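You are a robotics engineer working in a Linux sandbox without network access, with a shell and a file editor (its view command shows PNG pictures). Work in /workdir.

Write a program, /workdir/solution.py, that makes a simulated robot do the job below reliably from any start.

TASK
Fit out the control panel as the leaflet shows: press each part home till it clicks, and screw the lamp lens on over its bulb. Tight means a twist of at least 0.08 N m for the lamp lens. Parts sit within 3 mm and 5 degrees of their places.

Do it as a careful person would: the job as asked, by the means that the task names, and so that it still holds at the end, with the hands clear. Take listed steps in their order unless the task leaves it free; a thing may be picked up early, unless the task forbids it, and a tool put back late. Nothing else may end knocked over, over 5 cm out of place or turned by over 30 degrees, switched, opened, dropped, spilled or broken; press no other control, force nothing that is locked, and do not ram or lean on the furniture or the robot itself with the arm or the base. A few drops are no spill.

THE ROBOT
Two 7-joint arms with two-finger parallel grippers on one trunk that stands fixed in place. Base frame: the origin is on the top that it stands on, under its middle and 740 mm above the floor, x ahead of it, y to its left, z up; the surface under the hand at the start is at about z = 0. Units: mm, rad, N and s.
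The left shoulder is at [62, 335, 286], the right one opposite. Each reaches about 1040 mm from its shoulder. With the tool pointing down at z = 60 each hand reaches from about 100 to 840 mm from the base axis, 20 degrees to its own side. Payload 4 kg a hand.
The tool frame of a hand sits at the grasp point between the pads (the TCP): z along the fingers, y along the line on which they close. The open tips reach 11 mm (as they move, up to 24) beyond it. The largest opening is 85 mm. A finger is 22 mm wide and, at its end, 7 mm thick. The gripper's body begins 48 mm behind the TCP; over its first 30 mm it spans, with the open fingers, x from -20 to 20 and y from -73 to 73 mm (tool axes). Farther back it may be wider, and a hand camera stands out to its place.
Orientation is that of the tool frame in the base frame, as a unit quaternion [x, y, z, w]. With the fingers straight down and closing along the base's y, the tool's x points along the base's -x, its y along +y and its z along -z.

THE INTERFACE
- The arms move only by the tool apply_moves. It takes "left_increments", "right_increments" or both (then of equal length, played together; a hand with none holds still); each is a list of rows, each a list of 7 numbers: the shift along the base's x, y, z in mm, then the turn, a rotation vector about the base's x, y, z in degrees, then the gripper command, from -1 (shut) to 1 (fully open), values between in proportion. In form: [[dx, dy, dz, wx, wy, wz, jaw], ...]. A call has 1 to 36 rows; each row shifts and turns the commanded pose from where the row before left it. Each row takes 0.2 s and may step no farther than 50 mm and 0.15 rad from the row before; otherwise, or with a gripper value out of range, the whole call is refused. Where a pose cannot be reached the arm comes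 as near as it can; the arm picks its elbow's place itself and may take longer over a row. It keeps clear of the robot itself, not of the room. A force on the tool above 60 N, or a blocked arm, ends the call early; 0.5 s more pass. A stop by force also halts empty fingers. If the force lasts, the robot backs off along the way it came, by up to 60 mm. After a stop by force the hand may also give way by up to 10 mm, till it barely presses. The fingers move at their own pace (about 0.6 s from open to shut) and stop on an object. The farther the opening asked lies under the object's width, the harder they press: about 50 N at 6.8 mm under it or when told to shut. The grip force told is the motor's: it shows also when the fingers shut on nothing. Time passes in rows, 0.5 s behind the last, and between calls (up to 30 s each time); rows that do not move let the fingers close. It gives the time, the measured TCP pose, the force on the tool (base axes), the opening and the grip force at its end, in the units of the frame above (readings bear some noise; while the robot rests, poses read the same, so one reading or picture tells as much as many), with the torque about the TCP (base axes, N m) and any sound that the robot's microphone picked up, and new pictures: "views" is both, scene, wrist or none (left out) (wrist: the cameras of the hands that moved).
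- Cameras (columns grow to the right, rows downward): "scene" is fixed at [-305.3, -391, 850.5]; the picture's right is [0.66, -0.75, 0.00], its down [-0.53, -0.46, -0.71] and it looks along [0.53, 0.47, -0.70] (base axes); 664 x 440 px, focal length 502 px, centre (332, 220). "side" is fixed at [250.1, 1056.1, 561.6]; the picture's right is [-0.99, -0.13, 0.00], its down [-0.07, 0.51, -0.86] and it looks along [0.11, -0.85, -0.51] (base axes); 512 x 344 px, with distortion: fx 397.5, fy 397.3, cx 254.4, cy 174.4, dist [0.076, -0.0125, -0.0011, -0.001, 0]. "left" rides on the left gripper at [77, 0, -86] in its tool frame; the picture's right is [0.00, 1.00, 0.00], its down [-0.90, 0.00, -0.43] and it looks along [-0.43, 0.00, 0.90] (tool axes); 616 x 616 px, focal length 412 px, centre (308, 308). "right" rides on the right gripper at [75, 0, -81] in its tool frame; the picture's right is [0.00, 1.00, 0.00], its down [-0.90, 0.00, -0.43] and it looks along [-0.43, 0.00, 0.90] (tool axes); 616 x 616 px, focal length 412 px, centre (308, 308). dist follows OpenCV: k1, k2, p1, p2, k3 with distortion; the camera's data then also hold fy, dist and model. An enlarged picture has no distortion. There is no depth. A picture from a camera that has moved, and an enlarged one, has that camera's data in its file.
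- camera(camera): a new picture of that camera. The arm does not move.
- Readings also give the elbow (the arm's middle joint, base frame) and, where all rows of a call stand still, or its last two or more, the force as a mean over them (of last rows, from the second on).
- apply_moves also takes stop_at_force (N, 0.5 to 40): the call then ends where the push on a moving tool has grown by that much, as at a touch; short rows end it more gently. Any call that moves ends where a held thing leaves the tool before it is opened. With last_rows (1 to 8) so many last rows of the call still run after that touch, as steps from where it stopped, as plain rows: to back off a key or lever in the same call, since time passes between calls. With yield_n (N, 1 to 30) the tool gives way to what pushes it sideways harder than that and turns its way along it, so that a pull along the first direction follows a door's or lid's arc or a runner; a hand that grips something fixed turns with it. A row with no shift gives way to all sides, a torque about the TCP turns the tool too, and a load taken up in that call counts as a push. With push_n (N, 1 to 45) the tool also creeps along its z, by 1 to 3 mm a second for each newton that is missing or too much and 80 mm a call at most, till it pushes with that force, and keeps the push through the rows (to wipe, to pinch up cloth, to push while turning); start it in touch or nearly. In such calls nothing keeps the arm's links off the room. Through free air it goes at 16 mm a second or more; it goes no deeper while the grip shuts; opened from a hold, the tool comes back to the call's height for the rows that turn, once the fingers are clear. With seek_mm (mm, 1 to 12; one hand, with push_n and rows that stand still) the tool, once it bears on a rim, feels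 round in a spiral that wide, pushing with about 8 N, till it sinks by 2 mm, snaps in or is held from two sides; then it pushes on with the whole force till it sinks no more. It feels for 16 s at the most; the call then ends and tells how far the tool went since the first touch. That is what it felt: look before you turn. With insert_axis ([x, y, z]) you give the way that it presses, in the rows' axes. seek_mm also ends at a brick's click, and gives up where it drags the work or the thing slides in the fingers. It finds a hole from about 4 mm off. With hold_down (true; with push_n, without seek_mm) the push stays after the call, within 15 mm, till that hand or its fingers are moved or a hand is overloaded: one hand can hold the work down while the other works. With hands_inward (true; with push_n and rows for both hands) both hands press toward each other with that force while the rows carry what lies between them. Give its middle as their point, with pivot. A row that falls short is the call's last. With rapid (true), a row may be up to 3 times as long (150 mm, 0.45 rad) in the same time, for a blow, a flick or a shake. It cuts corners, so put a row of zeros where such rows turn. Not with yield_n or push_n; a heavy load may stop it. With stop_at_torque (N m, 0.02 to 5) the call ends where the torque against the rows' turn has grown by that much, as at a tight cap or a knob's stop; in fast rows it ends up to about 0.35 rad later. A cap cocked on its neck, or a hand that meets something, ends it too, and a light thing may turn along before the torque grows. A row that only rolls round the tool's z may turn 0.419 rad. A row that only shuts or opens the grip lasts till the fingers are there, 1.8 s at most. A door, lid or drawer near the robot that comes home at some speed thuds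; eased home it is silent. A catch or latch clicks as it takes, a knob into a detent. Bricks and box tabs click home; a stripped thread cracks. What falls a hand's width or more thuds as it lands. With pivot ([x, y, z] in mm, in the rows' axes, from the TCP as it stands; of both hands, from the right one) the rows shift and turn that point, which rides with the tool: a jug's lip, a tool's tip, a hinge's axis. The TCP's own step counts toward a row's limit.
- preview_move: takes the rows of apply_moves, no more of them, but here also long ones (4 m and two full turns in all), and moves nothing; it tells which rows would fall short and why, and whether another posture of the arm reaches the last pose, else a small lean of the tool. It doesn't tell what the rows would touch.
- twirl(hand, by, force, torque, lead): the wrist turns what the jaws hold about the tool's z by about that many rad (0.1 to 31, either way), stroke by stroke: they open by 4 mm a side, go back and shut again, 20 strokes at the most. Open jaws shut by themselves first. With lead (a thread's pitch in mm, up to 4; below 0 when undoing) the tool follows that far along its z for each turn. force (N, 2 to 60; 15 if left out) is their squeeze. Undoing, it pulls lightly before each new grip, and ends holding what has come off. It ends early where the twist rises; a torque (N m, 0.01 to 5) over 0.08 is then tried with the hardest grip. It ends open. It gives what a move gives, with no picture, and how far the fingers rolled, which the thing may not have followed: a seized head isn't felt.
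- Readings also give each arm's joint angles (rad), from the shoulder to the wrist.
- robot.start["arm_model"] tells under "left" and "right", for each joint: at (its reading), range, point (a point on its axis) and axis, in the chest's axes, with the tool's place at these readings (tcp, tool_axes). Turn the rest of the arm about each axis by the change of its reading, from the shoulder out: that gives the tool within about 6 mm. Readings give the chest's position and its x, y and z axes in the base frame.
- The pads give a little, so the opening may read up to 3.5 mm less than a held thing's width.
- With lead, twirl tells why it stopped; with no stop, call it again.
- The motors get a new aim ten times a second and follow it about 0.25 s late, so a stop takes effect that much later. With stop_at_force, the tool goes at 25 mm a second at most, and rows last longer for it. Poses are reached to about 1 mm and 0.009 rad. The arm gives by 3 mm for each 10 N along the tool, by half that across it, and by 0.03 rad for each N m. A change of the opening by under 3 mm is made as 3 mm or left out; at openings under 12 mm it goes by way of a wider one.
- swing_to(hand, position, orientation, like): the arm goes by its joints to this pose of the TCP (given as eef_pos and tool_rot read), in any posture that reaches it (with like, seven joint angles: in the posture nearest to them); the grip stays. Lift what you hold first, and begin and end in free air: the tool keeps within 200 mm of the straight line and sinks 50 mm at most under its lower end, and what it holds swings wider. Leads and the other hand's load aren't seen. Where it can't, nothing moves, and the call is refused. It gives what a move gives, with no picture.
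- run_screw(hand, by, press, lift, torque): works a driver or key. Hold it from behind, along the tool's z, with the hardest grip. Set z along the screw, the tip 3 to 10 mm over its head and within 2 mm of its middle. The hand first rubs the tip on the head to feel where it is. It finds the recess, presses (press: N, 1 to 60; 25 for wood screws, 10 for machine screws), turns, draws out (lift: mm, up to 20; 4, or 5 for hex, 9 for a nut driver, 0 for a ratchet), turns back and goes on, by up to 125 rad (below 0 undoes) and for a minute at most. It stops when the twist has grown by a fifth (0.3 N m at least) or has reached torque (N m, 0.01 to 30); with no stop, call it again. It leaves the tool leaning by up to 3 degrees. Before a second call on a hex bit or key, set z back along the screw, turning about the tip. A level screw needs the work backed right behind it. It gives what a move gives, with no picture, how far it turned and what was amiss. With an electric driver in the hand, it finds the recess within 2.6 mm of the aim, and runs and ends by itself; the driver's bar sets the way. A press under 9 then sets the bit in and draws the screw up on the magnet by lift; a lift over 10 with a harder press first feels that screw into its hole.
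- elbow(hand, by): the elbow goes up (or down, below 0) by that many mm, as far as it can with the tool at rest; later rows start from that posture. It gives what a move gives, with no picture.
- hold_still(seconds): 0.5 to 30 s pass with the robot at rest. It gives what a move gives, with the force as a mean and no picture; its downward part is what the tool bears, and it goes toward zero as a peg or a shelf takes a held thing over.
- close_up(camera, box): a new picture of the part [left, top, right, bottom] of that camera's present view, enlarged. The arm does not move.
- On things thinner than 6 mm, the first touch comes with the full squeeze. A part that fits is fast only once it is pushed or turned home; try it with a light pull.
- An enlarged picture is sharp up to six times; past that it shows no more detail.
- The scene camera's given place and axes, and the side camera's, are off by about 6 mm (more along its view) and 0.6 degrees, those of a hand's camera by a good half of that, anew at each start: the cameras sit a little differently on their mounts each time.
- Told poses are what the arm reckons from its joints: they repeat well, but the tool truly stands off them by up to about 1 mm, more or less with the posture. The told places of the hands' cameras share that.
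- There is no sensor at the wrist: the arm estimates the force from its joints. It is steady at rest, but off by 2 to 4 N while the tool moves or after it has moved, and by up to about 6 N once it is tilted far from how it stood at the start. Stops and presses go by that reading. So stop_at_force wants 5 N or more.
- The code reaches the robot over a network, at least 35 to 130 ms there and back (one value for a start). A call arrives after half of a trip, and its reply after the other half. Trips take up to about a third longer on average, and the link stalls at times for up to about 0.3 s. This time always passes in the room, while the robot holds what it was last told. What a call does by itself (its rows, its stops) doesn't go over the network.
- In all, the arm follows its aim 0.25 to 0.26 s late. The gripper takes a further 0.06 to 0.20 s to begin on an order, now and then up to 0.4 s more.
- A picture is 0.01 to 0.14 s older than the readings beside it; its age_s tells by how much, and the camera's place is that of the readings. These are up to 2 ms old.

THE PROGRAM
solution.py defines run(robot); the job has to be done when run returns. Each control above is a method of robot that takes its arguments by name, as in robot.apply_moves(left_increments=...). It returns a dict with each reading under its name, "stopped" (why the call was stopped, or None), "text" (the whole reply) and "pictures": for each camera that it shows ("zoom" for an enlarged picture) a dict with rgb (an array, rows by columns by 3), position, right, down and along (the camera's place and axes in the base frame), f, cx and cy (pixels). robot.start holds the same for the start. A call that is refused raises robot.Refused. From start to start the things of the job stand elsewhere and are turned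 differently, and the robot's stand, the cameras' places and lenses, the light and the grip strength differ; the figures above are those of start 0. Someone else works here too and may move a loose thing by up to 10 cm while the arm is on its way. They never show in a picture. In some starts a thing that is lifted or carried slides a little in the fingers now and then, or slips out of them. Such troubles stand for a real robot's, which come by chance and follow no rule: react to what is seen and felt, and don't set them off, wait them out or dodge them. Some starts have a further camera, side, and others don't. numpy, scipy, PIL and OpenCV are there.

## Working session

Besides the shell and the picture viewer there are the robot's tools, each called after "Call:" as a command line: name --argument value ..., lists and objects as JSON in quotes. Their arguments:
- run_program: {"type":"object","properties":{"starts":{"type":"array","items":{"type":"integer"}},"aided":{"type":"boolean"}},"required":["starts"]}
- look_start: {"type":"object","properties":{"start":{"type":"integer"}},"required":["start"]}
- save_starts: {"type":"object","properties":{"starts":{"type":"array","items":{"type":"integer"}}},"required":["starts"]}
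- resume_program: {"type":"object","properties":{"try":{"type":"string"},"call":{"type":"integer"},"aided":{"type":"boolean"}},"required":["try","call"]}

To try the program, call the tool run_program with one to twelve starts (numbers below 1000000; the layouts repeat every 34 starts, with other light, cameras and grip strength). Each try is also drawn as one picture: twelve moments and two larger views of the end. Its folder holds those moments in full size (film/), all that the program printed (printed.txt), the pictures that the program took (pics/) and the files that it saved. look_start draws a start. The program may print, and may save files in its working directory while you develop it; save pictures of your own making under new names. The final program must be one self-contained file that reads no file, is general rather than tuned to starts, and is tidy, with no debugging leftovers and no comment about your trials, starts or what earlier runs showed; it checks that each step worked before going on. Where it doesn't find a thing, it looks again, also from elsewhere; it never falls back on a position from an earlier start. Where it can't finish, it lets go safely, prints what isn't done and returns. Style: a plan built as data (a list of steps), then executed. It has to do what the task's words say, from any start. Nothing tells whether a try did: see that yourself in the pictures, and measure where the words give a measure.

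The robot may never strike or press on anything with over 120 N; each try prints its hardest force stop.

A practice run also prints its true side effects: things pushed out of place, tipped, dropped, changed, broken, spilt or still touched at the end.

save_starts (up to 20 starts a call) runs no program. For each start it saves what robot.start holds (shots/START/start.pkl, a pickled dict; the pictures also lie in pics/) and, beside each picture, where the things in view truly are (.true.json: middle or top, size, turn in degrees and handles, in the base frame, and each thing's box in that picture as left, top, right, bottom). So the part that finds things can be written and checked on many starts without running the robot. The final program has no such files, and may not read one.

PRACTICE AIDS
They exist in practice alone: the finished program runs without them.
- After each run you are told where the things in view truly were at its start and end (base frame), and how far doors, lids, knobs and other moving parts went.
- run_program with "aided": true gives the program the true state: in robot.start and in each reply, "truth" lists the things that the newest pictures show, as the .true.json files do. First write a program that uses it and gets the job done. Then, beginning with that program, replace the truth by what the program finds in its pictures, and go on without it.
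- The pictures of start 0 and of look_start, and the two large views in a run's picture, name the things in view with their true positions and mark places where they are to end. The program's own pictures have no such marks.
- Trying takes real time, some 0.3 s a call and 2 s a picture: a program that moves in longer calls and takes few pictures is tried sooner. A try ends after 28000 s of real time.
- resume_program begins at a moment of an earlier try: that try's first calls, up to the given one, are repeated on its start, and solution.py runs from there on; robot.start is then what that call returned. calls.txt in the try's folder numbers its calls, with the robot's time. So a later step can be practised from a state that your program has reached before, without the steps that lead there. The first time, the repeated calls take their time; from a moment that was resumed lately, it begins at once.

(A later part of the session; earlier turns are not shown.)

Call:
run_program --starts '[7034,7008,7020,7005,7007,7009,7010,7011,7013,7015,7017,7018]'

```text
start 7034: the program ran to its end; ended at 1292 s after 631 calls; force stops 0; side effects: none; picture: runs/053_start7034/film.png
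truly, at the start (base frame, mm): porcelain fuse middle [507.0, 558.0, 12.0], turned -8.0 degrees; porcelain fuse middle [263.0, 369.0, 12.0], turned -8.0 degrees; porcelain fuse middle [364.0, 583.0, 12.0], turned 145.0 degrees; link plug middle [416.0, 353.0, 19.0], turned 178.0 degrees; link plug middle [140.0, 450.0, 7.0], turned 22.0 degrees; blue relay middle [454.0, -58.0, 11.0], turned -177.0 degrees; blue relay middle [435.0, 66.0, 30.0], turned 111.0 degrees; blue relay middle [280.0, -267.0, 11.0], turned -150.0 degrees; brake timer middle [470.0, -159.0, 22.0], turned 79.0 degrees; pilot bulb middle [552.0, -74.0, 7.0], turned 176.0 degrees; lamp lens middle [402.0, 439.0, 15.0], turned -109.0 degrees; green button head middle [97.0, -83.0, 8.0], turned -106.0 degrees; black button head middle [205.0, -38.0, 8.0], turned -68.0 degrees; red button head middle [142.0, 61.0, 12.0], turned 167.0 degrees; relay holder middle [330.0, -130.0, 9.0], turned -90.0 degrees; leaflet middle [588.0, 214.0, 133.0], turned -86.0 degrees
truly, at the end (base frame, mm): porcelain fuse middle [388.0, 201.0, 35.0], turned 90.0 degrees; porcelain fuse middle [388.0, 253.0, 35.0], turned -90.0 degrees; porcelain fuse middle [388.0, 305.0, 35.0], turned -90.0 degrees; link plug middle [388.0, 132.0, 31.0], turned -90.0 degrees; link plug middle [388.0, 62.0, 30.0], turned -90.0 degrees; blue relay middle [310.0, 249.0, 40.0], turned 90.0 degrees; blue relay middle [310.0, 193.0, 40.0], turned 90.0 degrees; blue relay middle [310.0, 305.0, 40.0], turned -90.0 degrees; brake timer middle [310.0, 96.0, 47.0], turned -90.0 degrees; lamp lens middle [244.0, 302.0, 46.0], turned 90.0 degrees; green button head middle [244.0, 222.0, 38.0], turned -165.0 degrees; black button head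 middle [244.0, 142.0, 38.0], turned -36.0 degrees; red button head middle [244.0, 62.0, 42.0], turned 167.0 degrees; leaflet middle [588.0, 214.0, 133.0], turned -86.0 degrees; leaflet middle [569.0, -750.0, 133.0], turned -90.0 degrees; cork gasket middle [315.0, -840.0, 16.0], turned -90.0 degrees
The panel is fitted out.

start 7008: the program ran to its end; ended at 1351 s after 644 calls; force stops 0; side effects: none; picture: runs/053_start7008/film.png
truly, at the start (base frame, mm): porcelain fuse middle [71.0, 195.0, 12.0], turned -42.0 degrees; porcelain fuse middle [437.0, 134.0, 12.0], turned 57.0 degrees; porcelain fuse middle [492.0, 251.0, 12.0], turned 45.0 degrees; link plug middle [178.0, 137.0, 7.0], turned -116.0 degrees; link plug middle [132.0, 92.0, 7.0], turned 14.0 degrees; blue relay middle [359.0, -505.0, 11.0], turned -92.0 degrees; blue relay middle [426.0, -378.0, 11.0], turned -49.0 degrees; blue relay middle [302.0, -264.0, 11.0], turned 66.0 degrees; brake timer middle [463.0, -463.0, 22.0], turned 91.0 degrees; pilot bulb middle [424.0, -301.0, 7.0], turned -125.0 degrees; lamp lens middle [219.0, 374.0, 15.0], turned -138.0 degrees; green button head middle [99.0, -82.0, 8.0], turned 75.0 degrees; black button head middle [213.0, -322.0, 8.0], turned -73.0 degrees; red button head middle [154.0, -459.0, 12.0], turned -5.0 degrees; leaflet middle [587.0, -145.0, 133.0], turned -95.0 degrees; relay holder middle [330.0, -380.0, 9.0], turned -90.0 degrees
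truly, at the end (base frame, mm): porcelain fuse middle [388.0, -49.0, 35.0], turned 90.0 degrees; porcelain fuse middle [388.0, 55.0, 35.0], turned -90.0 degrees; porcelain fuse middle [388.0, 3.0, 35.0], turned -90.0 degrees; link plug middle [388.0, -118.0, 30.0], turned 90.0 degrees; link plug middle [388.0, -188.0, 30.0], turned 90.0 degrees; blue relay middle [310.0, -57.0, 40.0], turned -90.0 degrees; blue relay middle [310.0, 55.0, 40.0], turned -90.0 degrees; blue relay middle [309.0, -1.0, 41.0], turned -90.0 degrees; brake timer middle [310.0, -154.0, 47.0], turned -90.0 degrees; pilot bulb middle [244.0, 52.0, 42.0], turned -120.0 degrees; lamp lens middle [244.0, 52.0, 46.0], turned -180.0 degrees; green button head middle [244.0, -28.0, 38.0], turned 105.0 degrees; black button head middle [244.0, -108.0, 38.0], turned -60.0 degrees; red button head middle [244.0, -188.0, 42.0], turned -35.0 degrees; leaflet middle [587.0, -145.0, 133.0], turned -95.0 degrees; relay holder middle [330.0, -380.0, 9.0], turned -90.0 degrees
press in the timer: the timer has left the right hand
The panel is fitted out.

start 7020: the program ran to its end; ended at 1248 s after 617 calls; force stops 0; side effects: none; picture: runs/053_start7020/film.png
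truly, at the start (base frame, mm): porcelain fuse middle [530.0, 361.0, 12.0], turned -89.0 degrees; porcelain fuse middle [-8.0, 198.0, 12.0], turned 127.0 degrees; porcelain fuse middle [266.0, 525.0, 12.0], turned -24.0 degrees; link plug middle [377.0, 516.0, 7.0], turned -79.0 degrees; link plug middle [215.0, 258.0, 15.0], turned 0.0 degrees; blue relay middle [307.0, -96.0, 19.0], turned -90.0 degrees; blue relay middle [145.0, -274.0, 11.0], turned 117.0 degrees; blue relay middle [388.0, -92.0, 26.0], turned 51.0 degrees; brake timer middle [491.0, -274.0, 22.0], turned -58.0 degrees; pilot bulb middle [229.0, -398.0, 7.0], turned 68.0 degrees; lamp lens middle [343.0, 271.0, 15.0], turned 165.0 degrees; green button head middle [504.0, -188.0, 8.0], turned 105.0 degrees; black button head middle [229.0, -188.0, 8.0], turned -45.0 degrees; red button head middle [153.0, -2.0, 12.0], turned 120.0 degrees; leaflet middle [561.0, 76.0, 133.0], turned -91.0 degrees; relay holder middle [366.0, -201.0, 9.0], turned -92.0 degrees
truly, at the end (base frame, mm): porcelain fuse middle [388.0, 205.0, 35.0], turned 90.0 degrees; porcelain fuse middle [388.0, 101.0, 35.0], turned 90.0 degrees; porcelain fuse middle [388.0, 153.0, 35.0], turned 90.0 degrees; link plug middle [388.0, -38.0, 31.0], turned -90.0 degrees; link plug middle [388.0, 32.0, 30.0], turned 90.0 degrees; blue relay middle [310.0, 205.0, 40.0], turned -90.0 degrees; blue relay middle [310.0, 149.0, 40.0], turned 90.0 degrees; blue relay middle [310.0, 93.0, 40.0], turned 90.0 degrees; brake timer middle [310.0, -4.0, 47.0], turned -90.0 degrees; lamp lens middle [244.0, 202.0, 46.0], turned 94.0 degrees; green button head middle [244.0, 122.0, 38.0], turned 165.0 degrees; black button head middle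 [244.0, 42.0, 38.0], turned -15.0 degrees; red button head middle [244.0, -38.0, 42.0], turned 150.0 degrees; leaflet middle [561.0, 76.0, 133.0], turned -91.0 degrees; relay holder middle [366.0, -201.0, 9.0], turned -92.0 degrees; fuse holder middle [285.0, 390.0, 9.0], turned -90.0 degrees
The panel is fitted out.

start 7005: the program did not end by itself; ended at 141 s after 70 calls; force stops 0; side effects: none; picture: runs/053_start7005/film.png
truly, at the start (base frame, mm): porcelain fuse middle [253.0, 339.0, 12.0], turned 40.0 degrees; porcelain fuse middle [108.0, -102.0, 12.0], turned -28.0 degrees; porcelain fuse middle [21.0, 128.0, 12.0], turned 167.0 degrees; link plug middle [133.0, 142.0, 7.0], turned 90.0 degrees; link plug middle [491.0, 202.0, 7.0], turned -111.0 degrees; blue relay middle [408.0, -521.0, 11.0], turned 70.0 degrees; blue relay middle [170.0, -157.0, 11.0], turned 84.0 degrees; brake timer middle [421.0, -358.0, 22.0], turned 73.0 degrees; pilot bulb middle [322.0, -255.0, 15.0], turned 117.0 degrees; lamp lens middle [424.0, 167.0, 15.0], turned 41.0 degrees; green button head middle [457.0, -445.0, 8.0], turned 64.0 degrees; black button head middle [298.0, -315.0, 8.0], turned 143.0 degrees; red button head middle [285.0, -579.0, 12.0], turned -40.0 degrees; leaflet middle [574.0, -179.0, 133.0], turned -90.0 degrees; relay holder middle [330.0, -430.0, 9.0], turned -90.0 degrees; fuse holder middle [285.0, 190.0, 9.0], turned -90.0 degrees
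truly, at the end (base frame, mm): porcelain fuse middle [253.0, 339.0, 12.0], turned 40.0 degrees; porcelain fuse middle [108.0, -102.0, 12.0], turned -28.0 degrees; porcelain fuse middle [21.0, 128.0, 12.0], turned 167.0 degrees; link plug middle [133.0, 142.0, 7.0], turned 90.0 degrees; link plug middle [491.0, 202.0, 7.0], turned -111.0 degrees; blue relay middle [408.0, -521.0, 11.0], turned 70.0 degrees; blue relay middle [170.0, -157.0, 11.0], turned 84.0 degrees; blue relay middle [152.0, -492.0, 11.0], turned -12.0 degrees; brake timer middle [421.0, -358.0, 22.0], turned 73.0 degrees; lamp lens middle [424.0, 167.0, 15.0], turned 41.0 degrees; green button head middle [457.0, -445.0, 8.0], turned 64.0 degrees; black button head middle [298.0, -315.0, 8.0], turned 143.0 degrees; red button head middle [285.0, -579.0, 12.0], turned -40.0 degrees; relay holder middle [330.0, -430.0, 9.0], turned -90.0 degrees; leaflet middle [579.0, 820.0, 133.0], turned -90.0 degrees

start 7007: the program ran to its end; ended at 1416 s after 666 calls; force stops 0; side effects: none; picture: runs/053_start7007/film.png
truly, at the start (base frame, mm): porcelain fuse middle [491.0, 289.0, 12.0], turned 172.0 degrees; porcelain fuse middle [163.0, 12.0, 12.0], turned -121.0 degrees; porcelain fuse middle [421.0, 228.0, 12.0], turned -35.0 degrees; link plug middle [160.0, 327.0, 7.0], turned 115.0 degrees; link plug middle [236.0, 422.0, 7.0], turned -65.0 degrees; blue relay middle [234.0, -388.0, 11.0], turned 79.0 degrees; blue relay middle [451.0, -398.0, 11.0], turned -116.0 degrees; blue relay middle [351.0, -200.0, 11.0], turned -150.0 degrees; brake timer middle [121.0, -96.0, 22.0], turned 39.0 degrees; lamp lens middle [111.0, 257.0, 15.0], turned -79.0 degrees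; green button head middle [230.0, -320.0, 8.0], turned -27.0 degrees; black button head middle [102.0, -193.0, 8.0], turned -31.0 degrees; red button head middle [221.0, -226.0, 12.0], turned 107.0 degrees; leaflet middle [578.0, -112.0, 133.0], turned -96.0 degrees; relay holder middle [330.0, -330.0, 9.0], turned -90.0 degrees; fuse holder middle [285.0, 290.0, 9.0], turned -90.0 degrees
truly, at the end (base frame, mm): porcelain fuse middle [388.0, 53.0, 35.0], turned 90.0 degrees; porcelain fuse middle [388.0, 1.0, 35.0], turned 90.0 degrees; porcelain fuse middle [388.0, 105.0, 35.0], turned 90.0 degrees; link plug middle [388.0, -68.0, 30.0], turned 90.0 degrees; link plug middle [388.0, -138.0, 30.0], turned -90.0 degrees; blue relay middle [310.0, -7.0, 41.0], turned -90.0 degrees; blue relay middle [310.0, 49.0, 40.0], turned -90.0 degrees; blue relay middle [310.0, 105.0, 40.0], turned -90.0 degrees; brake timer middle [310.0, -104.0, 47.0], turned -90.0 degrees; lamp lens middle [244.0, 102.0, 46.0], turned 171.0 degrees; green button head middle [244.0, 22.0, 38.0], turned 2.0 degrees; black button head middle [244.0, -58.0, 38.0], turned -2.0 degrees; red button head middle [244.0, -138.0, 42.0], turned 77.0 degrees; leaflet middle [578.0, -112.0, 133.0], turned -96.0 degrees; relay holder middle [331.0, -331.0, 9.0], turned -89.0 degrees; fuse holder middle [285.0, 290.0, 9.0], turned -90.0 degrees
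press in relay 1 of 3: the left hand met something on its way to the relay
The panel is fitted out.

start 7009: the program ran to its end; ended at 1352 s after 636 calls; force stops 0; side effects: none; picture: runs/053_start7009/film.png
truly, at the start (base frame, mm): porcelain fuse middle [350.0, 208.0, 12.0], turned -114.0 degrees; porcelain fuse middle [343.0, -31.0, 12.0], turned -110.0 degrees; porcelain fuse middle [67.0, -81.0, 12.0], turned -148.0 degrees; link plug middle [160.0, -134.0, 7.0], turned 28.0 degrees; link plug middle [471.0, 61.0, 7.0], turned -32.0 degrees; blue relay middle [207.0, -401.0, 17.0], turned -95.0 degrees; blue relay middle [303.0, -250.0, 19.0], turned 153.0 degrees; blue relay middle [169.0, -464.0, 11.0], turned -97.0 degrees; brake timer middle [293.0, -681.0, 22.0], turned 3.0 degrees; pilot bulb middle [501.0, -592.0, 7.0], turned -119.0 degrees; lamp lens middle [275.0, -34.0, 15.0], turned -154.0 degrees; green button head middle [148.0, -359.0, 8.0], turned 103.0 degrees; black button head middle [105.0, -619.0, 8.0], turned 22.0 degrees; red button head middle [47.0, -509.0, 12.0], turned 10.0 degrees; relay holder middle [330.0, -530.0, 9.0], turned -90.0 degrees; leaflet middle [598.0, -255.0, 133.0], turned -93.0 degrees
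truly, at the end (base frame, mm): porcelain fuse middle [388.0, -147.0, 35.0], turned -90.0 degrees; porcelain fuse middle [388.0, -95.0, 35.0], turned -90.0 degrees; porcelain fuse middle [388.0, -199.0, 35.0], turned 90.0 degrees; link plug middle [388.0, -338.0, 30.0], turned 90.0 degrees; link plug middle [388.0, -268.0, 30.0], turned 90.0 degrees; blue relay middle [310.0, -95.0, 40.0], turned 90.0 degrees; blue relay middle [310.0, -207.0, 40.0], turned 90.0 degrees; blue relay middle [310.0, -151.0, 40.0], turned 90.0 degrees; brake timer middle [310.0, -304.0, 47.0], turned -90.0 degrees; pilot bulb middle [244.0, -98.0, 42.0], turned 150.0 degrees; lamp lens middle [244.0, -98.0, 46.0], turned -175.0 degrees; green button head middle [244.0, -178.0, 38.0], turned 103.0 degrees; black button head middle [244.0, -258.0, 38.0], turned 171.0 degrees; red button head middle [244.0, -338.0, 42.0], turned 100.0 degrees; leaflet middle [598.0, -255.0, 133.0], turned -93.0 degrees; leaflet middle [579.0, 720.0, 133.0], turned -90.0 degrees
press in fuse 3 of 3: the fuse won't go into its seat
The panel is fitted out.

start 7010: the program ran to its end; ended at 1331 s after 646 calls; force stops 0; side effects: none; picture: runs/053_start7010/film.png
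truly, at the start (base frame, mm): porcelain fuse middle [418.0, 299.0, 12.0], turned 111.0 degrees; porcelain fuse middle [220.0, 389.0, 12.0], turned -40.0 degrees; porcelain fuse middle [235.0, 128.0, 12.0], turned -130.0 degrees; link plug middle [445.0, 189.0, 7.0], turned 38.0 degrees; link plug middle [129.0, 26.0, 7.0], turned 46.0 degrees; blue relay middle [319.0, -249.0, 11.0], turned -178.0 degrees; blue relay middle [362.0, -117.0, 25.0], turned 0.0 degrees; brake timer middle [398.0, -530.0, 22.0], turned 46.0 degrees; pilot bulb middle [173.0, -270.0, 7.0], turned -28.0 degrees; lamp lens middle [56.0, 102.0, 15.0], turned 97.0 degrees; green button head middle [100.0, -536.0, 8.0], turned 143.0 degrees; red button head middle [69.0, -185.0, 12.0], turned -64.0 degrees; leaflet middle [534.0, -99.0, 133.0], turned -81.0 degrees; fuse holder middle [235.0, 240.0, 9.0], turned -90.0 degrees; relay holder middle [280.0, -380.0, 9.0], turned -90.0 degrees
truly, at the end (base frame, mm): porcelain fuse middle [338.0, 3.0, 35.0], turned 90.0 degrees; porcelain fuse middle [338.0, -49.0, 35.0], turned 90.0 degrees; porcelain fuse middle [338.0, 55.0, 35.0], turned -90.0 degrees; link plug middle [338.0, -118.0, 31.0], turned 90.0 degrees; link plug middle [338.0, -188.0, 31.0], turned 90.0 degrees; blue relay middle [260.0, 55.0, 40.0], turned -90.0 degrees; blue relay middle [260.0, -58.0, 40.0], turned 90.0 degrees; blue relay middle [260.0, -1.0, 40.0], turned 90.0 degrees; brake timer middle [260.0, -154.0, 47.0], turned -90.0 degrees; pilot bulb middle [194.0, 52.0, 42.0], turned 150.0 degrees; lamp lens middle [194.0, 52.0, 46.0], turned -116.0 degrees; green button head middle [194.0, -28.0, 38.0], turned -156.0 degrees; black button head middle [194.0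, -108.0, 38.0], turned -74.0 degrees; red button head middle [194.0, -188.0, 42.0], turned -34.0 degrees; leaflet middle [534.0, -99.0, 133.0], turned -81.0 degrees; relay holder middle [280.0, -380.0, 9.0], turned -90.0 degrees
The panel is fitted out.

start 7011: the program ran to its end; ended at 1464 s after 690 calls; force stops 0; side effects: none; picture: runs/053_start7011/film.png
truly, at the start (base frame, mm): porcelain fuse middle [327.0, 326.0, 12.0], turned 147.0 degrees; porcelain fuse middle [243.0, 85.0, 12.0], turned -99.0 degrees; porcelain fuse middle [157.0, 208.0, 12.0], turned 169.0 degrees; link plug middle [385.0, 98.0, 7.0], turned 144.0 degrees; link plug middle [121.0, 63.0, 7.0], turned -73.0 degrees; blue relay middle [148.0, -160.0, 11.0], turned -162.0 degrees; blue relay middle [290.0, -301.0, 11.0], turned 172.0 degrees; blue relay middle [146.0, -360.0, 11.0], turned -127.0 degrees; brake timer middle [38.0, -517.0, 22.0], turned -62.0 degrees; pilot bulb middle [362.0, -216.0, 11.0], turned 41.0 degrees; lamp lens middle [458.0, 127.0, 15.0], turned 36.0 degrees; green button head middle [165.0, -431.0, 8.0], turned -59.0 degrees; black button head middle [285.0, -600.0, 8.0], turned 48.0 degrees; red button head middle [131.0, -261.0, 12.0], turned -146.0 degrees; leaflet middle [609.0, -140.0, 133.0], turned -88.0 degrees; relay holder middle [330.0, -430.0, 9.0], turned -90.0 degrees
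truly, at the end (base frame, mm): porcelain fuse middle [388.0, 5.0, 35.0], turned 90.0 degrees; porcelain fuse middle [388.0, -99.0, 35.0], turned 90.0 degrees; porcelain fuse middle [388.0, -47.0, 35.0], turned 90.0 degrees; link plug middle [388.0, -238.0, 30.0], turned -90.0 degrees; link plug middle [388.0, -168.0, 31.0], turned 90.0 degrees; blue relay middle [310.0, -51.0, 40.0], turned 90.0 degrees; blue relay middle [310.0, -107.0, 41.0], turned -90.0 degrees; blue relay middle [310.0, 5.0, 40.0], turned -90.0 degrees; brake timer middle [310.0, -204.0, 47.0], turned -90.0 degrees; pilot bulb middle [244.0, 2.0, 42.0], turned -169.0 degrees; lamp lens middle [244.0, 2.0, 46.0], turned 105.0 degrees; green button head middle [244.0, -78.0, 38.0], turned -89.0 degrees; black button head middle [244.0, -158.0, 38.0], turned 168.0 degrees; red button head middle [244.0, -238.0, 42.0], turned -147.0 degrees; relay holder middle [330.0, -430.0, 9.0], turned -90.0 degrees; leaflet middle [609.0, -140.0, 133.0], turned -88.0 degrees
press in the timer: the timer isn't where it was
press in relay 3 of 3: the relay has left the left hand
The panel is fitted out.

start 7013: the program ran to its end; ended at 1635 s after 819 calls; force stops 0; side effects: none; picture: runs/053_start7013/film.png
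truly, at the start (base frame, mm): porcelain fuse middle [148.0, 269.0, 12.0], turned -130.0 degrees; porcelain fuse middle [331.0, 279.0, 12.0], turned -92.0 degrees; porcelain fuse middle [457.0, 199.0, 14.0], turned -22.0 degrees; link plug middle [160.0, 155.0, 7.0], turned 166.0 degrees; link plug middle [429.0, 445.0, 7.0], turned 75.0 degrees; blue relay middle [150.0, 7.0, 11.0], turned -96.0 degrees; blue relay middle [129.0, -66.0, 11.0], turned 81.0 degrees; blue relay middle [181.0, -59.0, 11.0], turned 76.0 degrees; brake timer middle [154.0, -295.0, 22.0], turned -104.0 degrees; pilot bulb middle [106.0, -168.0, 7.0], turned 74.0 degrees; lamp lens middle [52.0, 429.0, 15.0], turned 96.0 degrees; green button head middle [215.0, -177.0, 8.0], turned 85.0 degrees; black button head middle [440.0, -184.0, 8.0], turned -142.0 degrees; red button head middle [571.0, -256.0, 12.0], turned -65.0 degrees; leaflet middle [604.0, 141.0, 133.0], turned -87.0 degrees; relay holder middle [330.0, -230.0, 9.0], turned -90.0 degrees
truly, at the end (base frame, mm): porcelain fuse middle [388.0, 153.0, 35.0], turned 90.0 degrees; porcelain fuse middle [388.0, 205.0, 35.0], turned 90.0 degrees; porcelain fuse middle [388.0, 101.0, 35.0], turned 90.0 degrees; link plug middle [388.0, -38.0, 31.0], turned 90.0 degrees; link plug middle [388.0, 32.0, 30.0], turned -90.0 degrees; blue relay middle [310.0, 149.0, 40.0], turned -90.0 degrees; blue relay middle [310.0, 205.0, 40.0], turned 90.0 degrees; blue relay middle [310.0, 93.0, 40.0], turned 90.0 degrees; brake timer middle [310.0, -4.0, 47.0], turned -90.0 degrees; pilot bulb middle [244.0, 202.0, 42.0], turned -143.0 degrees; lamp lens middle [244.0, 202.0, 46.0], turned 105.0 degrees; green button head middle [244.0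, 122.0, 38.0], turned 117.0 degrees; black button head middle [244.0, 42.0, 38.0], turned -81.0 degrees; red button head middle [244.0, -38.0, 42.0], turned 24.0 degrees; leaflet middle [604.0, 141.0, 133.0], turned -87.0 degrees; relay holder middle [330.0, -230.0, 9.0], turned -90.0 degrees
press in fuse 3 of 3: the fuse won't go into its seat
press in relay 1 of 3: the relay has left the right hand
press in the green button: the green button has left the left hand
press in the red button: the red button has left the right hand
The panel is fitted out.

start 7015: the program ran to its end; ended at 1420 s after 668 calls; force stops 0; side effects: none; picture: runs/053_start7015/film.png
truly, at the start (base frame, mm): porcelain fuse middle [301.0, 342.0, 27.0], turned 99.0 degrees; porcelain fuse middle [251.0, 479.0, 12.0], turned 75.0 degrees; porcelain fuse middle [124.0, 81.0, 12.0], turned -107.0 degrees; link plug middle [341.0, 270.0, 7.0], turned -103.0 degrees; link plug middle [367.0, 364.0, 7.0], turned -62.0 degrees; blue relay middle [133.0, -52.0, 11.0], turned -100.0 degrees; blue relay middle [281.0, -108.0, 28.0], turned 0.0 degrees; blue relay middle [393.0, -293.0, 11.0], turned 33.0 degrees; brake timer middle [151.0, -213.0, 22.0], turned -14.0 degrees; pilot bulb middle [270.0, -458.0, 7.0], turned 162.0 degrees; lamp lens middle [49.0, 206.0, 15.0], turned -147.0 degrees; green button head middle [68.0, -247.0, 8.0], turned 15.0 degrees; black button head middle [399.0, -166.0, 8.0], turned -51.0 degrees; red button head middle [40.0, -150.0, 12.0], turned 84.0 degrees; leaflet middle [543.0, -6.0, 133.0], turned -94.0 degrees; relay holder middle [280.0, -280.0, 9.0], turned -90.0 degrees
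truly, at the end (base frame, mm): porcelain fuse middle [338.0, 51.0, 35.0], turned 90.0 degrees; porcelain fuse middle [338.0, 103.0, 35.0], turned 90.0 degrees; porcelain fuse middle [338.0, 155.0, 35.0], turned 90.0 degrees; link plug middle [338.0, -88.0, 30.0], turned 90.0 degrees; link plug middle [338.0, -18.0, 30.0], turned 90.0 degrees; blue relay middle [260.0, 155.0, 40.0], turned -90.0 degrees; blue relay middle [260.0, 43.0, 40.0], turned -90.0 degrees; blue relay middle [260.0, 99.0, 40.0], turned -90.0 degrees; brake timer middle [260.0, -54.0, 47.0], turned -90.0 degrees; lamp lens middle [194.0, 152.0, 46.0], turned -100.0 degrees; green button head middle [194.0, 72.0, 38.0], turned 135.0 degrees; black button head middle [194.0, -8.0, 38.0], turned 9.0 degrees; red button head middle [194.0, -88.0, 42.0], turned 144.0 degrees; leaflet middle [543.0, -6.0, 133.0], turned -94.0 degrees; relay holder middle [280.0, -280.0, 9.0], turned -90.0 degrees; fuse holder middle [235.0, 339.0, 9.0], turned -91.0 degrees
The panel is fitted out.

start 7017: the program ran to its end; ended at 1300 s after 629 calls; force stops 0; side effects: none; picture: runs/053_start7017/film.png
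truly, at the start (base frame, mm): porcelain fuse middle [90.0, 134.0, 12.0], turned -129.0 degrees; porcelain fuse middle [205.0, 491.0, 12.0], turned 168.0 degrees; porcelain fuse middle [338.0, 497.0, 12.0], turned 72.0 degrees; link plug middle [425.0, 202.0, 19.0], turned 165.0 degrees; link plug middle [278.0, 208.0, 7.0], turned 163.0 degrees; blue relay middle [239.0, -175.0, 11.0], turned 6.0 degrees; blue relay middle [343.0, 1.0, 32.0], turned -90.0 degrees; blue relay middle [413.0, -228.0, 11.0], turned -111.0 degrees; brake timer middle [120.0, 3.0, 22.0], turned 147.0 degrees; pilot bulb middle [182.0, -152.0, 7.0], turned 34.0 degrees; lamp lens middle [168.0, 154.0, 15.0], turned 169.0 degrees; green button head middle [155.0, -63.0, 8.0], turned -178.0 degrees; black button head middle [268.0, -415.0, 8.0], turned 124.0 degrees; red button head middle [43.0, -90.0, 12.0], turned 149.0 degrees; leaflet middle [558.0, 9.0, 133.0], turned -90.0 degrees; relay holder middle [330.0, -280.0, 9.0], turned -90.0 degrees
truly, at the end (base frame, mm): porcelain fuse middle [388.0, 155.0, 35.0], turned 90.0 degrees; porcelain fuse middle [388.0, 51.0, 35.0], turned -90.0 degrees; porcelain fuse middle [388.0, 103.0, 35.0], turned 90.0 degrees; link plug middle [388.0, -88.0, 31.0], turned 90.0 degrees; link plug middle [388.0, -18.0, 30.0], turned 90.0 degrees; blue relay middle [310.0, 99.0, 40.0], turned -90.0 degrees; blue relay middle [310.0, 43.0, 40.0], turned -90.0 degrees; blue relay middle [310.0, 155.0, 40.0], turned -90.0 degrees; brake timer middle [310.0, -54.0, 47.0], turned -90.0 degrees; pilot bulb middle [244.0, 152.0, 42.0], turned -90.0 degrees; lamp lens middle [244.0, 152.0, 46.0], turned 153.0 degrees; green button head middle [244.0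, 72.0, 38.0], turned -148.0 degrees; black button head middle [244.0, -8.0, 38.0], turned 153.0 degrees; red button head middle [244.0, -88.0, 42.0], turned 148.0 degrees; leaflet middle [558.0, 9.0, 133.0], turned -90.0 degrees; relay holder middle [330.0, -280.0, 9.0], turned -90.0 degrees
The panel is fitted out.

start 7018: the program ran to its end; ended at 1443 s after 673 calls; force stops 0; side effects: none; picture: runs/053_start7018/film.png
truly, at the start (base frame, mm): porcelain fuse middle [77.0, 113.0, 12.0], turned -112.0 degrees; porcelain fuse middle [361.0, 322.0, 12.0], turned 15.0 degrees; porcelain fuse middle [416.0, 188.0, 12.0], turned -18.0 degrees; link plug middle [243.0, 260.0, 7.0], turned 172.0 degrees; link plug middle [147.0, 184.0, 7.0], turned 150.0 degrees; blue relay middle [425.0, -478.0, 11.0], turned -121.0 degrees; blue relay middle [451.0, -419.0, 11.0], turned -86.0 degrees; blue relay middle [414.0, -201.0, 15.0], turned -77.0 degrees; brake timer middle [273.0, -589.0, 22.0], turned 123.0 degrees; pilot bulb middle [187.0, -366.0, 7.0], turned -176.0 degrees; lamp lens middle [430.0, 117.0, 15.0], turned 153.0 degrees; green button head middle [148.0, -158.0, 8.0], turned -83.0 degrees; black button head middle [420.0, -566.0, 8.0], turned 40.0 degrees; red button head middle [69.0, -418.0, 12.0], turned -46.0 degrees; leaflet middle [584.0, -85.0, 133.0], turned -93.0 degrees; relay holder middle [330.0, -430.0, 9.0], turned -90.0 degrees
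truly, at the end (base frame, mm): porcelain fuse middle [388.0, -99.0, 35.0], turned 90.0 degrees; porcelain fuse middle [388.0, -47.0, 35.0], turned 90.0 degrees; porcelain fuse middle [388.0, 5.0, 35.0], turned 90.0 degrees; link plug middle [388.0, -168.0, 30.0], turned -90.0 degrees; link plug middle [388.0, -238.0, 30.0], turned 90.0 degrees; blue relay middle [310.0, 5.0, 40.0], turned 90.0 degrees; blue relay middle [310.0, -51.0, 40.0], turned 90.0 degrees; blue relay middle [310.0, -107.0, 40.0], turned 90.0 degrees; brake timer middle [310.0, -204.0, 47.0], turned -90.0 degrees; pilot bulb middle [244.0, 2.0, 42.0], turned 132.0 degrees; lamp lens middle [244.0, 2.0, 46.0], turned -177.0 degrees; green button head middle [244.0, -78.0, 38.0], turned -53.0 degrees; black button head middle [244.0, -158.0, 38.0], turned -139.0 degrees; red button head middle [244.0, -238.0, 42.0], turned 74.0 degrees; leaflet middle [584.0, -85.0, 133.0], turned -93.0 degrees; fuse holder middle [288.0, 160.0, 9.0], turned -95.0 degrees
press in fuse 3 of 3: the fuse has left the right hand
press in the red button: the right hand finds no way to [  69. -673.   92.]
press in the red button: the right hand finds no way to [ 173. -673.   92.]
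The panel is fitted out.
```

```bash
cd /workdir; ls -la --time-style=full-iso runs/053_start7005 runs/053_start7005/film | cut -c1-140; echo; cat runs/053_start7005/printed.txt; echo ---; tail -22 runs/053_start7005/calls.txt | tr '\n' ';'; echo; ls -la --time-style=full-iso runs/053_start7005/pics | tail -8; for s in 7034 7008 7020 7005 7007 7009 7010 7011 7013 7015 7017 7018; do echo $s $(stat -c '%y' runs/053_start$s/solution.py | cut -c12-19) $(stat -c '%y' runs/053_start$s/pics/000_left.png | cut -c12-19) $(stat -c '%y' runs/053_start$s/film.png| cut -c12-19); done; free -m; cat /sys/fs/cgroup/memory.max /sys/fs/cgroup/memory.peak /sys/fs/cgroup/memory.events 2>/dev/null
```

```text
runs/053_start7005:
total 1864
drwxr-xr-x   4 agent agent    4096 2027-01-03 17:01:04.369937564 +0000 .
drwxr-xr-x 226 agent agent   12288 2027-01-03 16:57:05.389948296 +0000 ..
-rw-r--r--   1 agent agent    1472 1970-01-01 00:00:00.000000000 +0000 calls.txt
drwxr-xr-x   2 agent agent    4096 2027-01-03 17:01:04.221937571 +0000 film
-rw-r--r--   1 agent agent 1733887 1970-01-01 00:00:00.000000000 +0000 film.png
drwxr-xr-x   2 agent agent    4096 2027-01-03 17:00:33.173913581 +0000 pics
-rw-r--r--   1 agent agent       0 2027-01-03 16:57:05.833948276 +0000 printed.txt
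-rw-r--r--   1 agent agent  141885 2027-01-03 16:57:05.420991954 +0000 solution.py

runs/053_start7005/film:
total 3692
drwxr-xr-x 2 agent agent   4096 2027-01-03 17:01:04.221937571 +0000 .
drwxr-xr-x 4 agent agent   4096 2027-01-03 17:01:04.369937564 +0000 ..
-rw-r--r-- 1 agent agent 363099 1970-01-01 00:00:00.000000000 +0000 00_0s.png
-rw-r--r-- 1 agent agent 303772 1970-01-01 00:00:00.000000000 +0000 01_21s.png
-rw-r--r-- 1 agent agent 302957 1970-01-01 00:00:00.000000000 +0000 02_34s.png
-rw-r--r-- 1 agent agent 296532 1970-01-01 00:00:00.000000000 +0000 03_47s.png
-rw-r--r-- 1 agent agent 301423 1970-01-01 00:00:00.000000000 +0000 04_59s.png
-rw-r--r-- 1 agent agent 301283 1970-01-01 00:00:00.000000000 +0000 05_78s.png
-rw-r--r-- 1 agent agent 305164 1970-01-01 00:00:00.000000000 +0000 06_83s.png
-rw-r--r-- 1 agent agent 298538 1970-01-01 00:00:00.000000000 +0000 07_94s.png
-rw-r--r-- 1 agent agent 303362 1970-01-01 00:00:00.000000000 +0000 08_105s.png
-rw-r--r-- 1 agent agent 304649 1970-01-01 00:00:00.000000000 +0000 09_118s.png
-rw-r--r-- 1 agent agent 303808 1970-01-01 00:00:00.000000000 +0000 10_134s.png
-rw-r--r-- 1 agent agent 361387 1970-01-01 00:00:00.000000000 +0000 11_141s.png

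---
49 111.0 s hold_still;50 111.0 s close_up;51 114.4 s apply_moves;52 118.0 s apply_moves;53 119.0 s hold_still;54 119.0 s close_up;55 122.4 s apply_moves;56 123.6 s apply_moves;57 124.7 s hold_still;58 124.7 s close_up;59 129.1 s swing_to;60 130.1 s apply_moves;61 131.1 s hold_still;62 131.1 s close_up;63 133.6 s apply_moves;64 134.6 s apply_moves;65 135.7 s hold_still;66 135.7 s close_up;67 139.1 s apply_moves;68 140.1 s apply_moves;69 141.2 s hold_still;70 141.2 s close_up;
-rw-r--r-- 1 agent agent    197 1970-01-01 00:00:00.000000000 +0000 076_zoom.json
-rw-r--r-- 1 agent agent 619696 1970-01-01 00:00:00.000000000 +0000 076_zoom.png
-rw-r--r-- 1 agent agent    200 1970-01-01 00:00:00.000000000 +0000 080_zoom.json
-rw-r--r-- 1 agent agent 607453 1970-01-01 00:00:00.000000000 +0000 080_zoom.png
-rw-r--r-- 1 agent agent    196 1970-01-01 00:00:00.000000000 +0000 085_zoom.json
-rw-r--r-- 1 agent agent 605502 1970-01-01 00:00:00.000000000 +0000 085_zoom.png
-rw-r--r-- 1 agent agent    197 1970-01-01 00:00:00.000000000 +0000 090_zoom.json
-rw-r--r-- 1 agent agent 601006 1970-01-01 00:00:00.000000000 +0000 090_zoom.png
7034 16:56:48 00:00:00 00:00:00
7008 16:57:04 00:00:00 00:00:00
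7020 16:57:05 00:00:00 00:00:00
7005 16:57:05 00:00:00 00:00:00
7007 16:56:57 00:00:00 00:00:00
7009 16:56:49 00:00:00 00:00:00
7010 16:56:48 00:00:00 00:00:00
7011 16:56:48 00:00:00 00:00:00
7013 16:56:57 00:00:00 00:00:00
7015 16:56:56 00:00:00 00:00:00
7017 16:57:04 00:00:00 00:00:00
7018 16:56:56 00:00:00 00:00:00
               total        used        free      shared  buff/cache   available
Mem:            3984         365        3630          13         216        3619
Swap:              0           0           0
```

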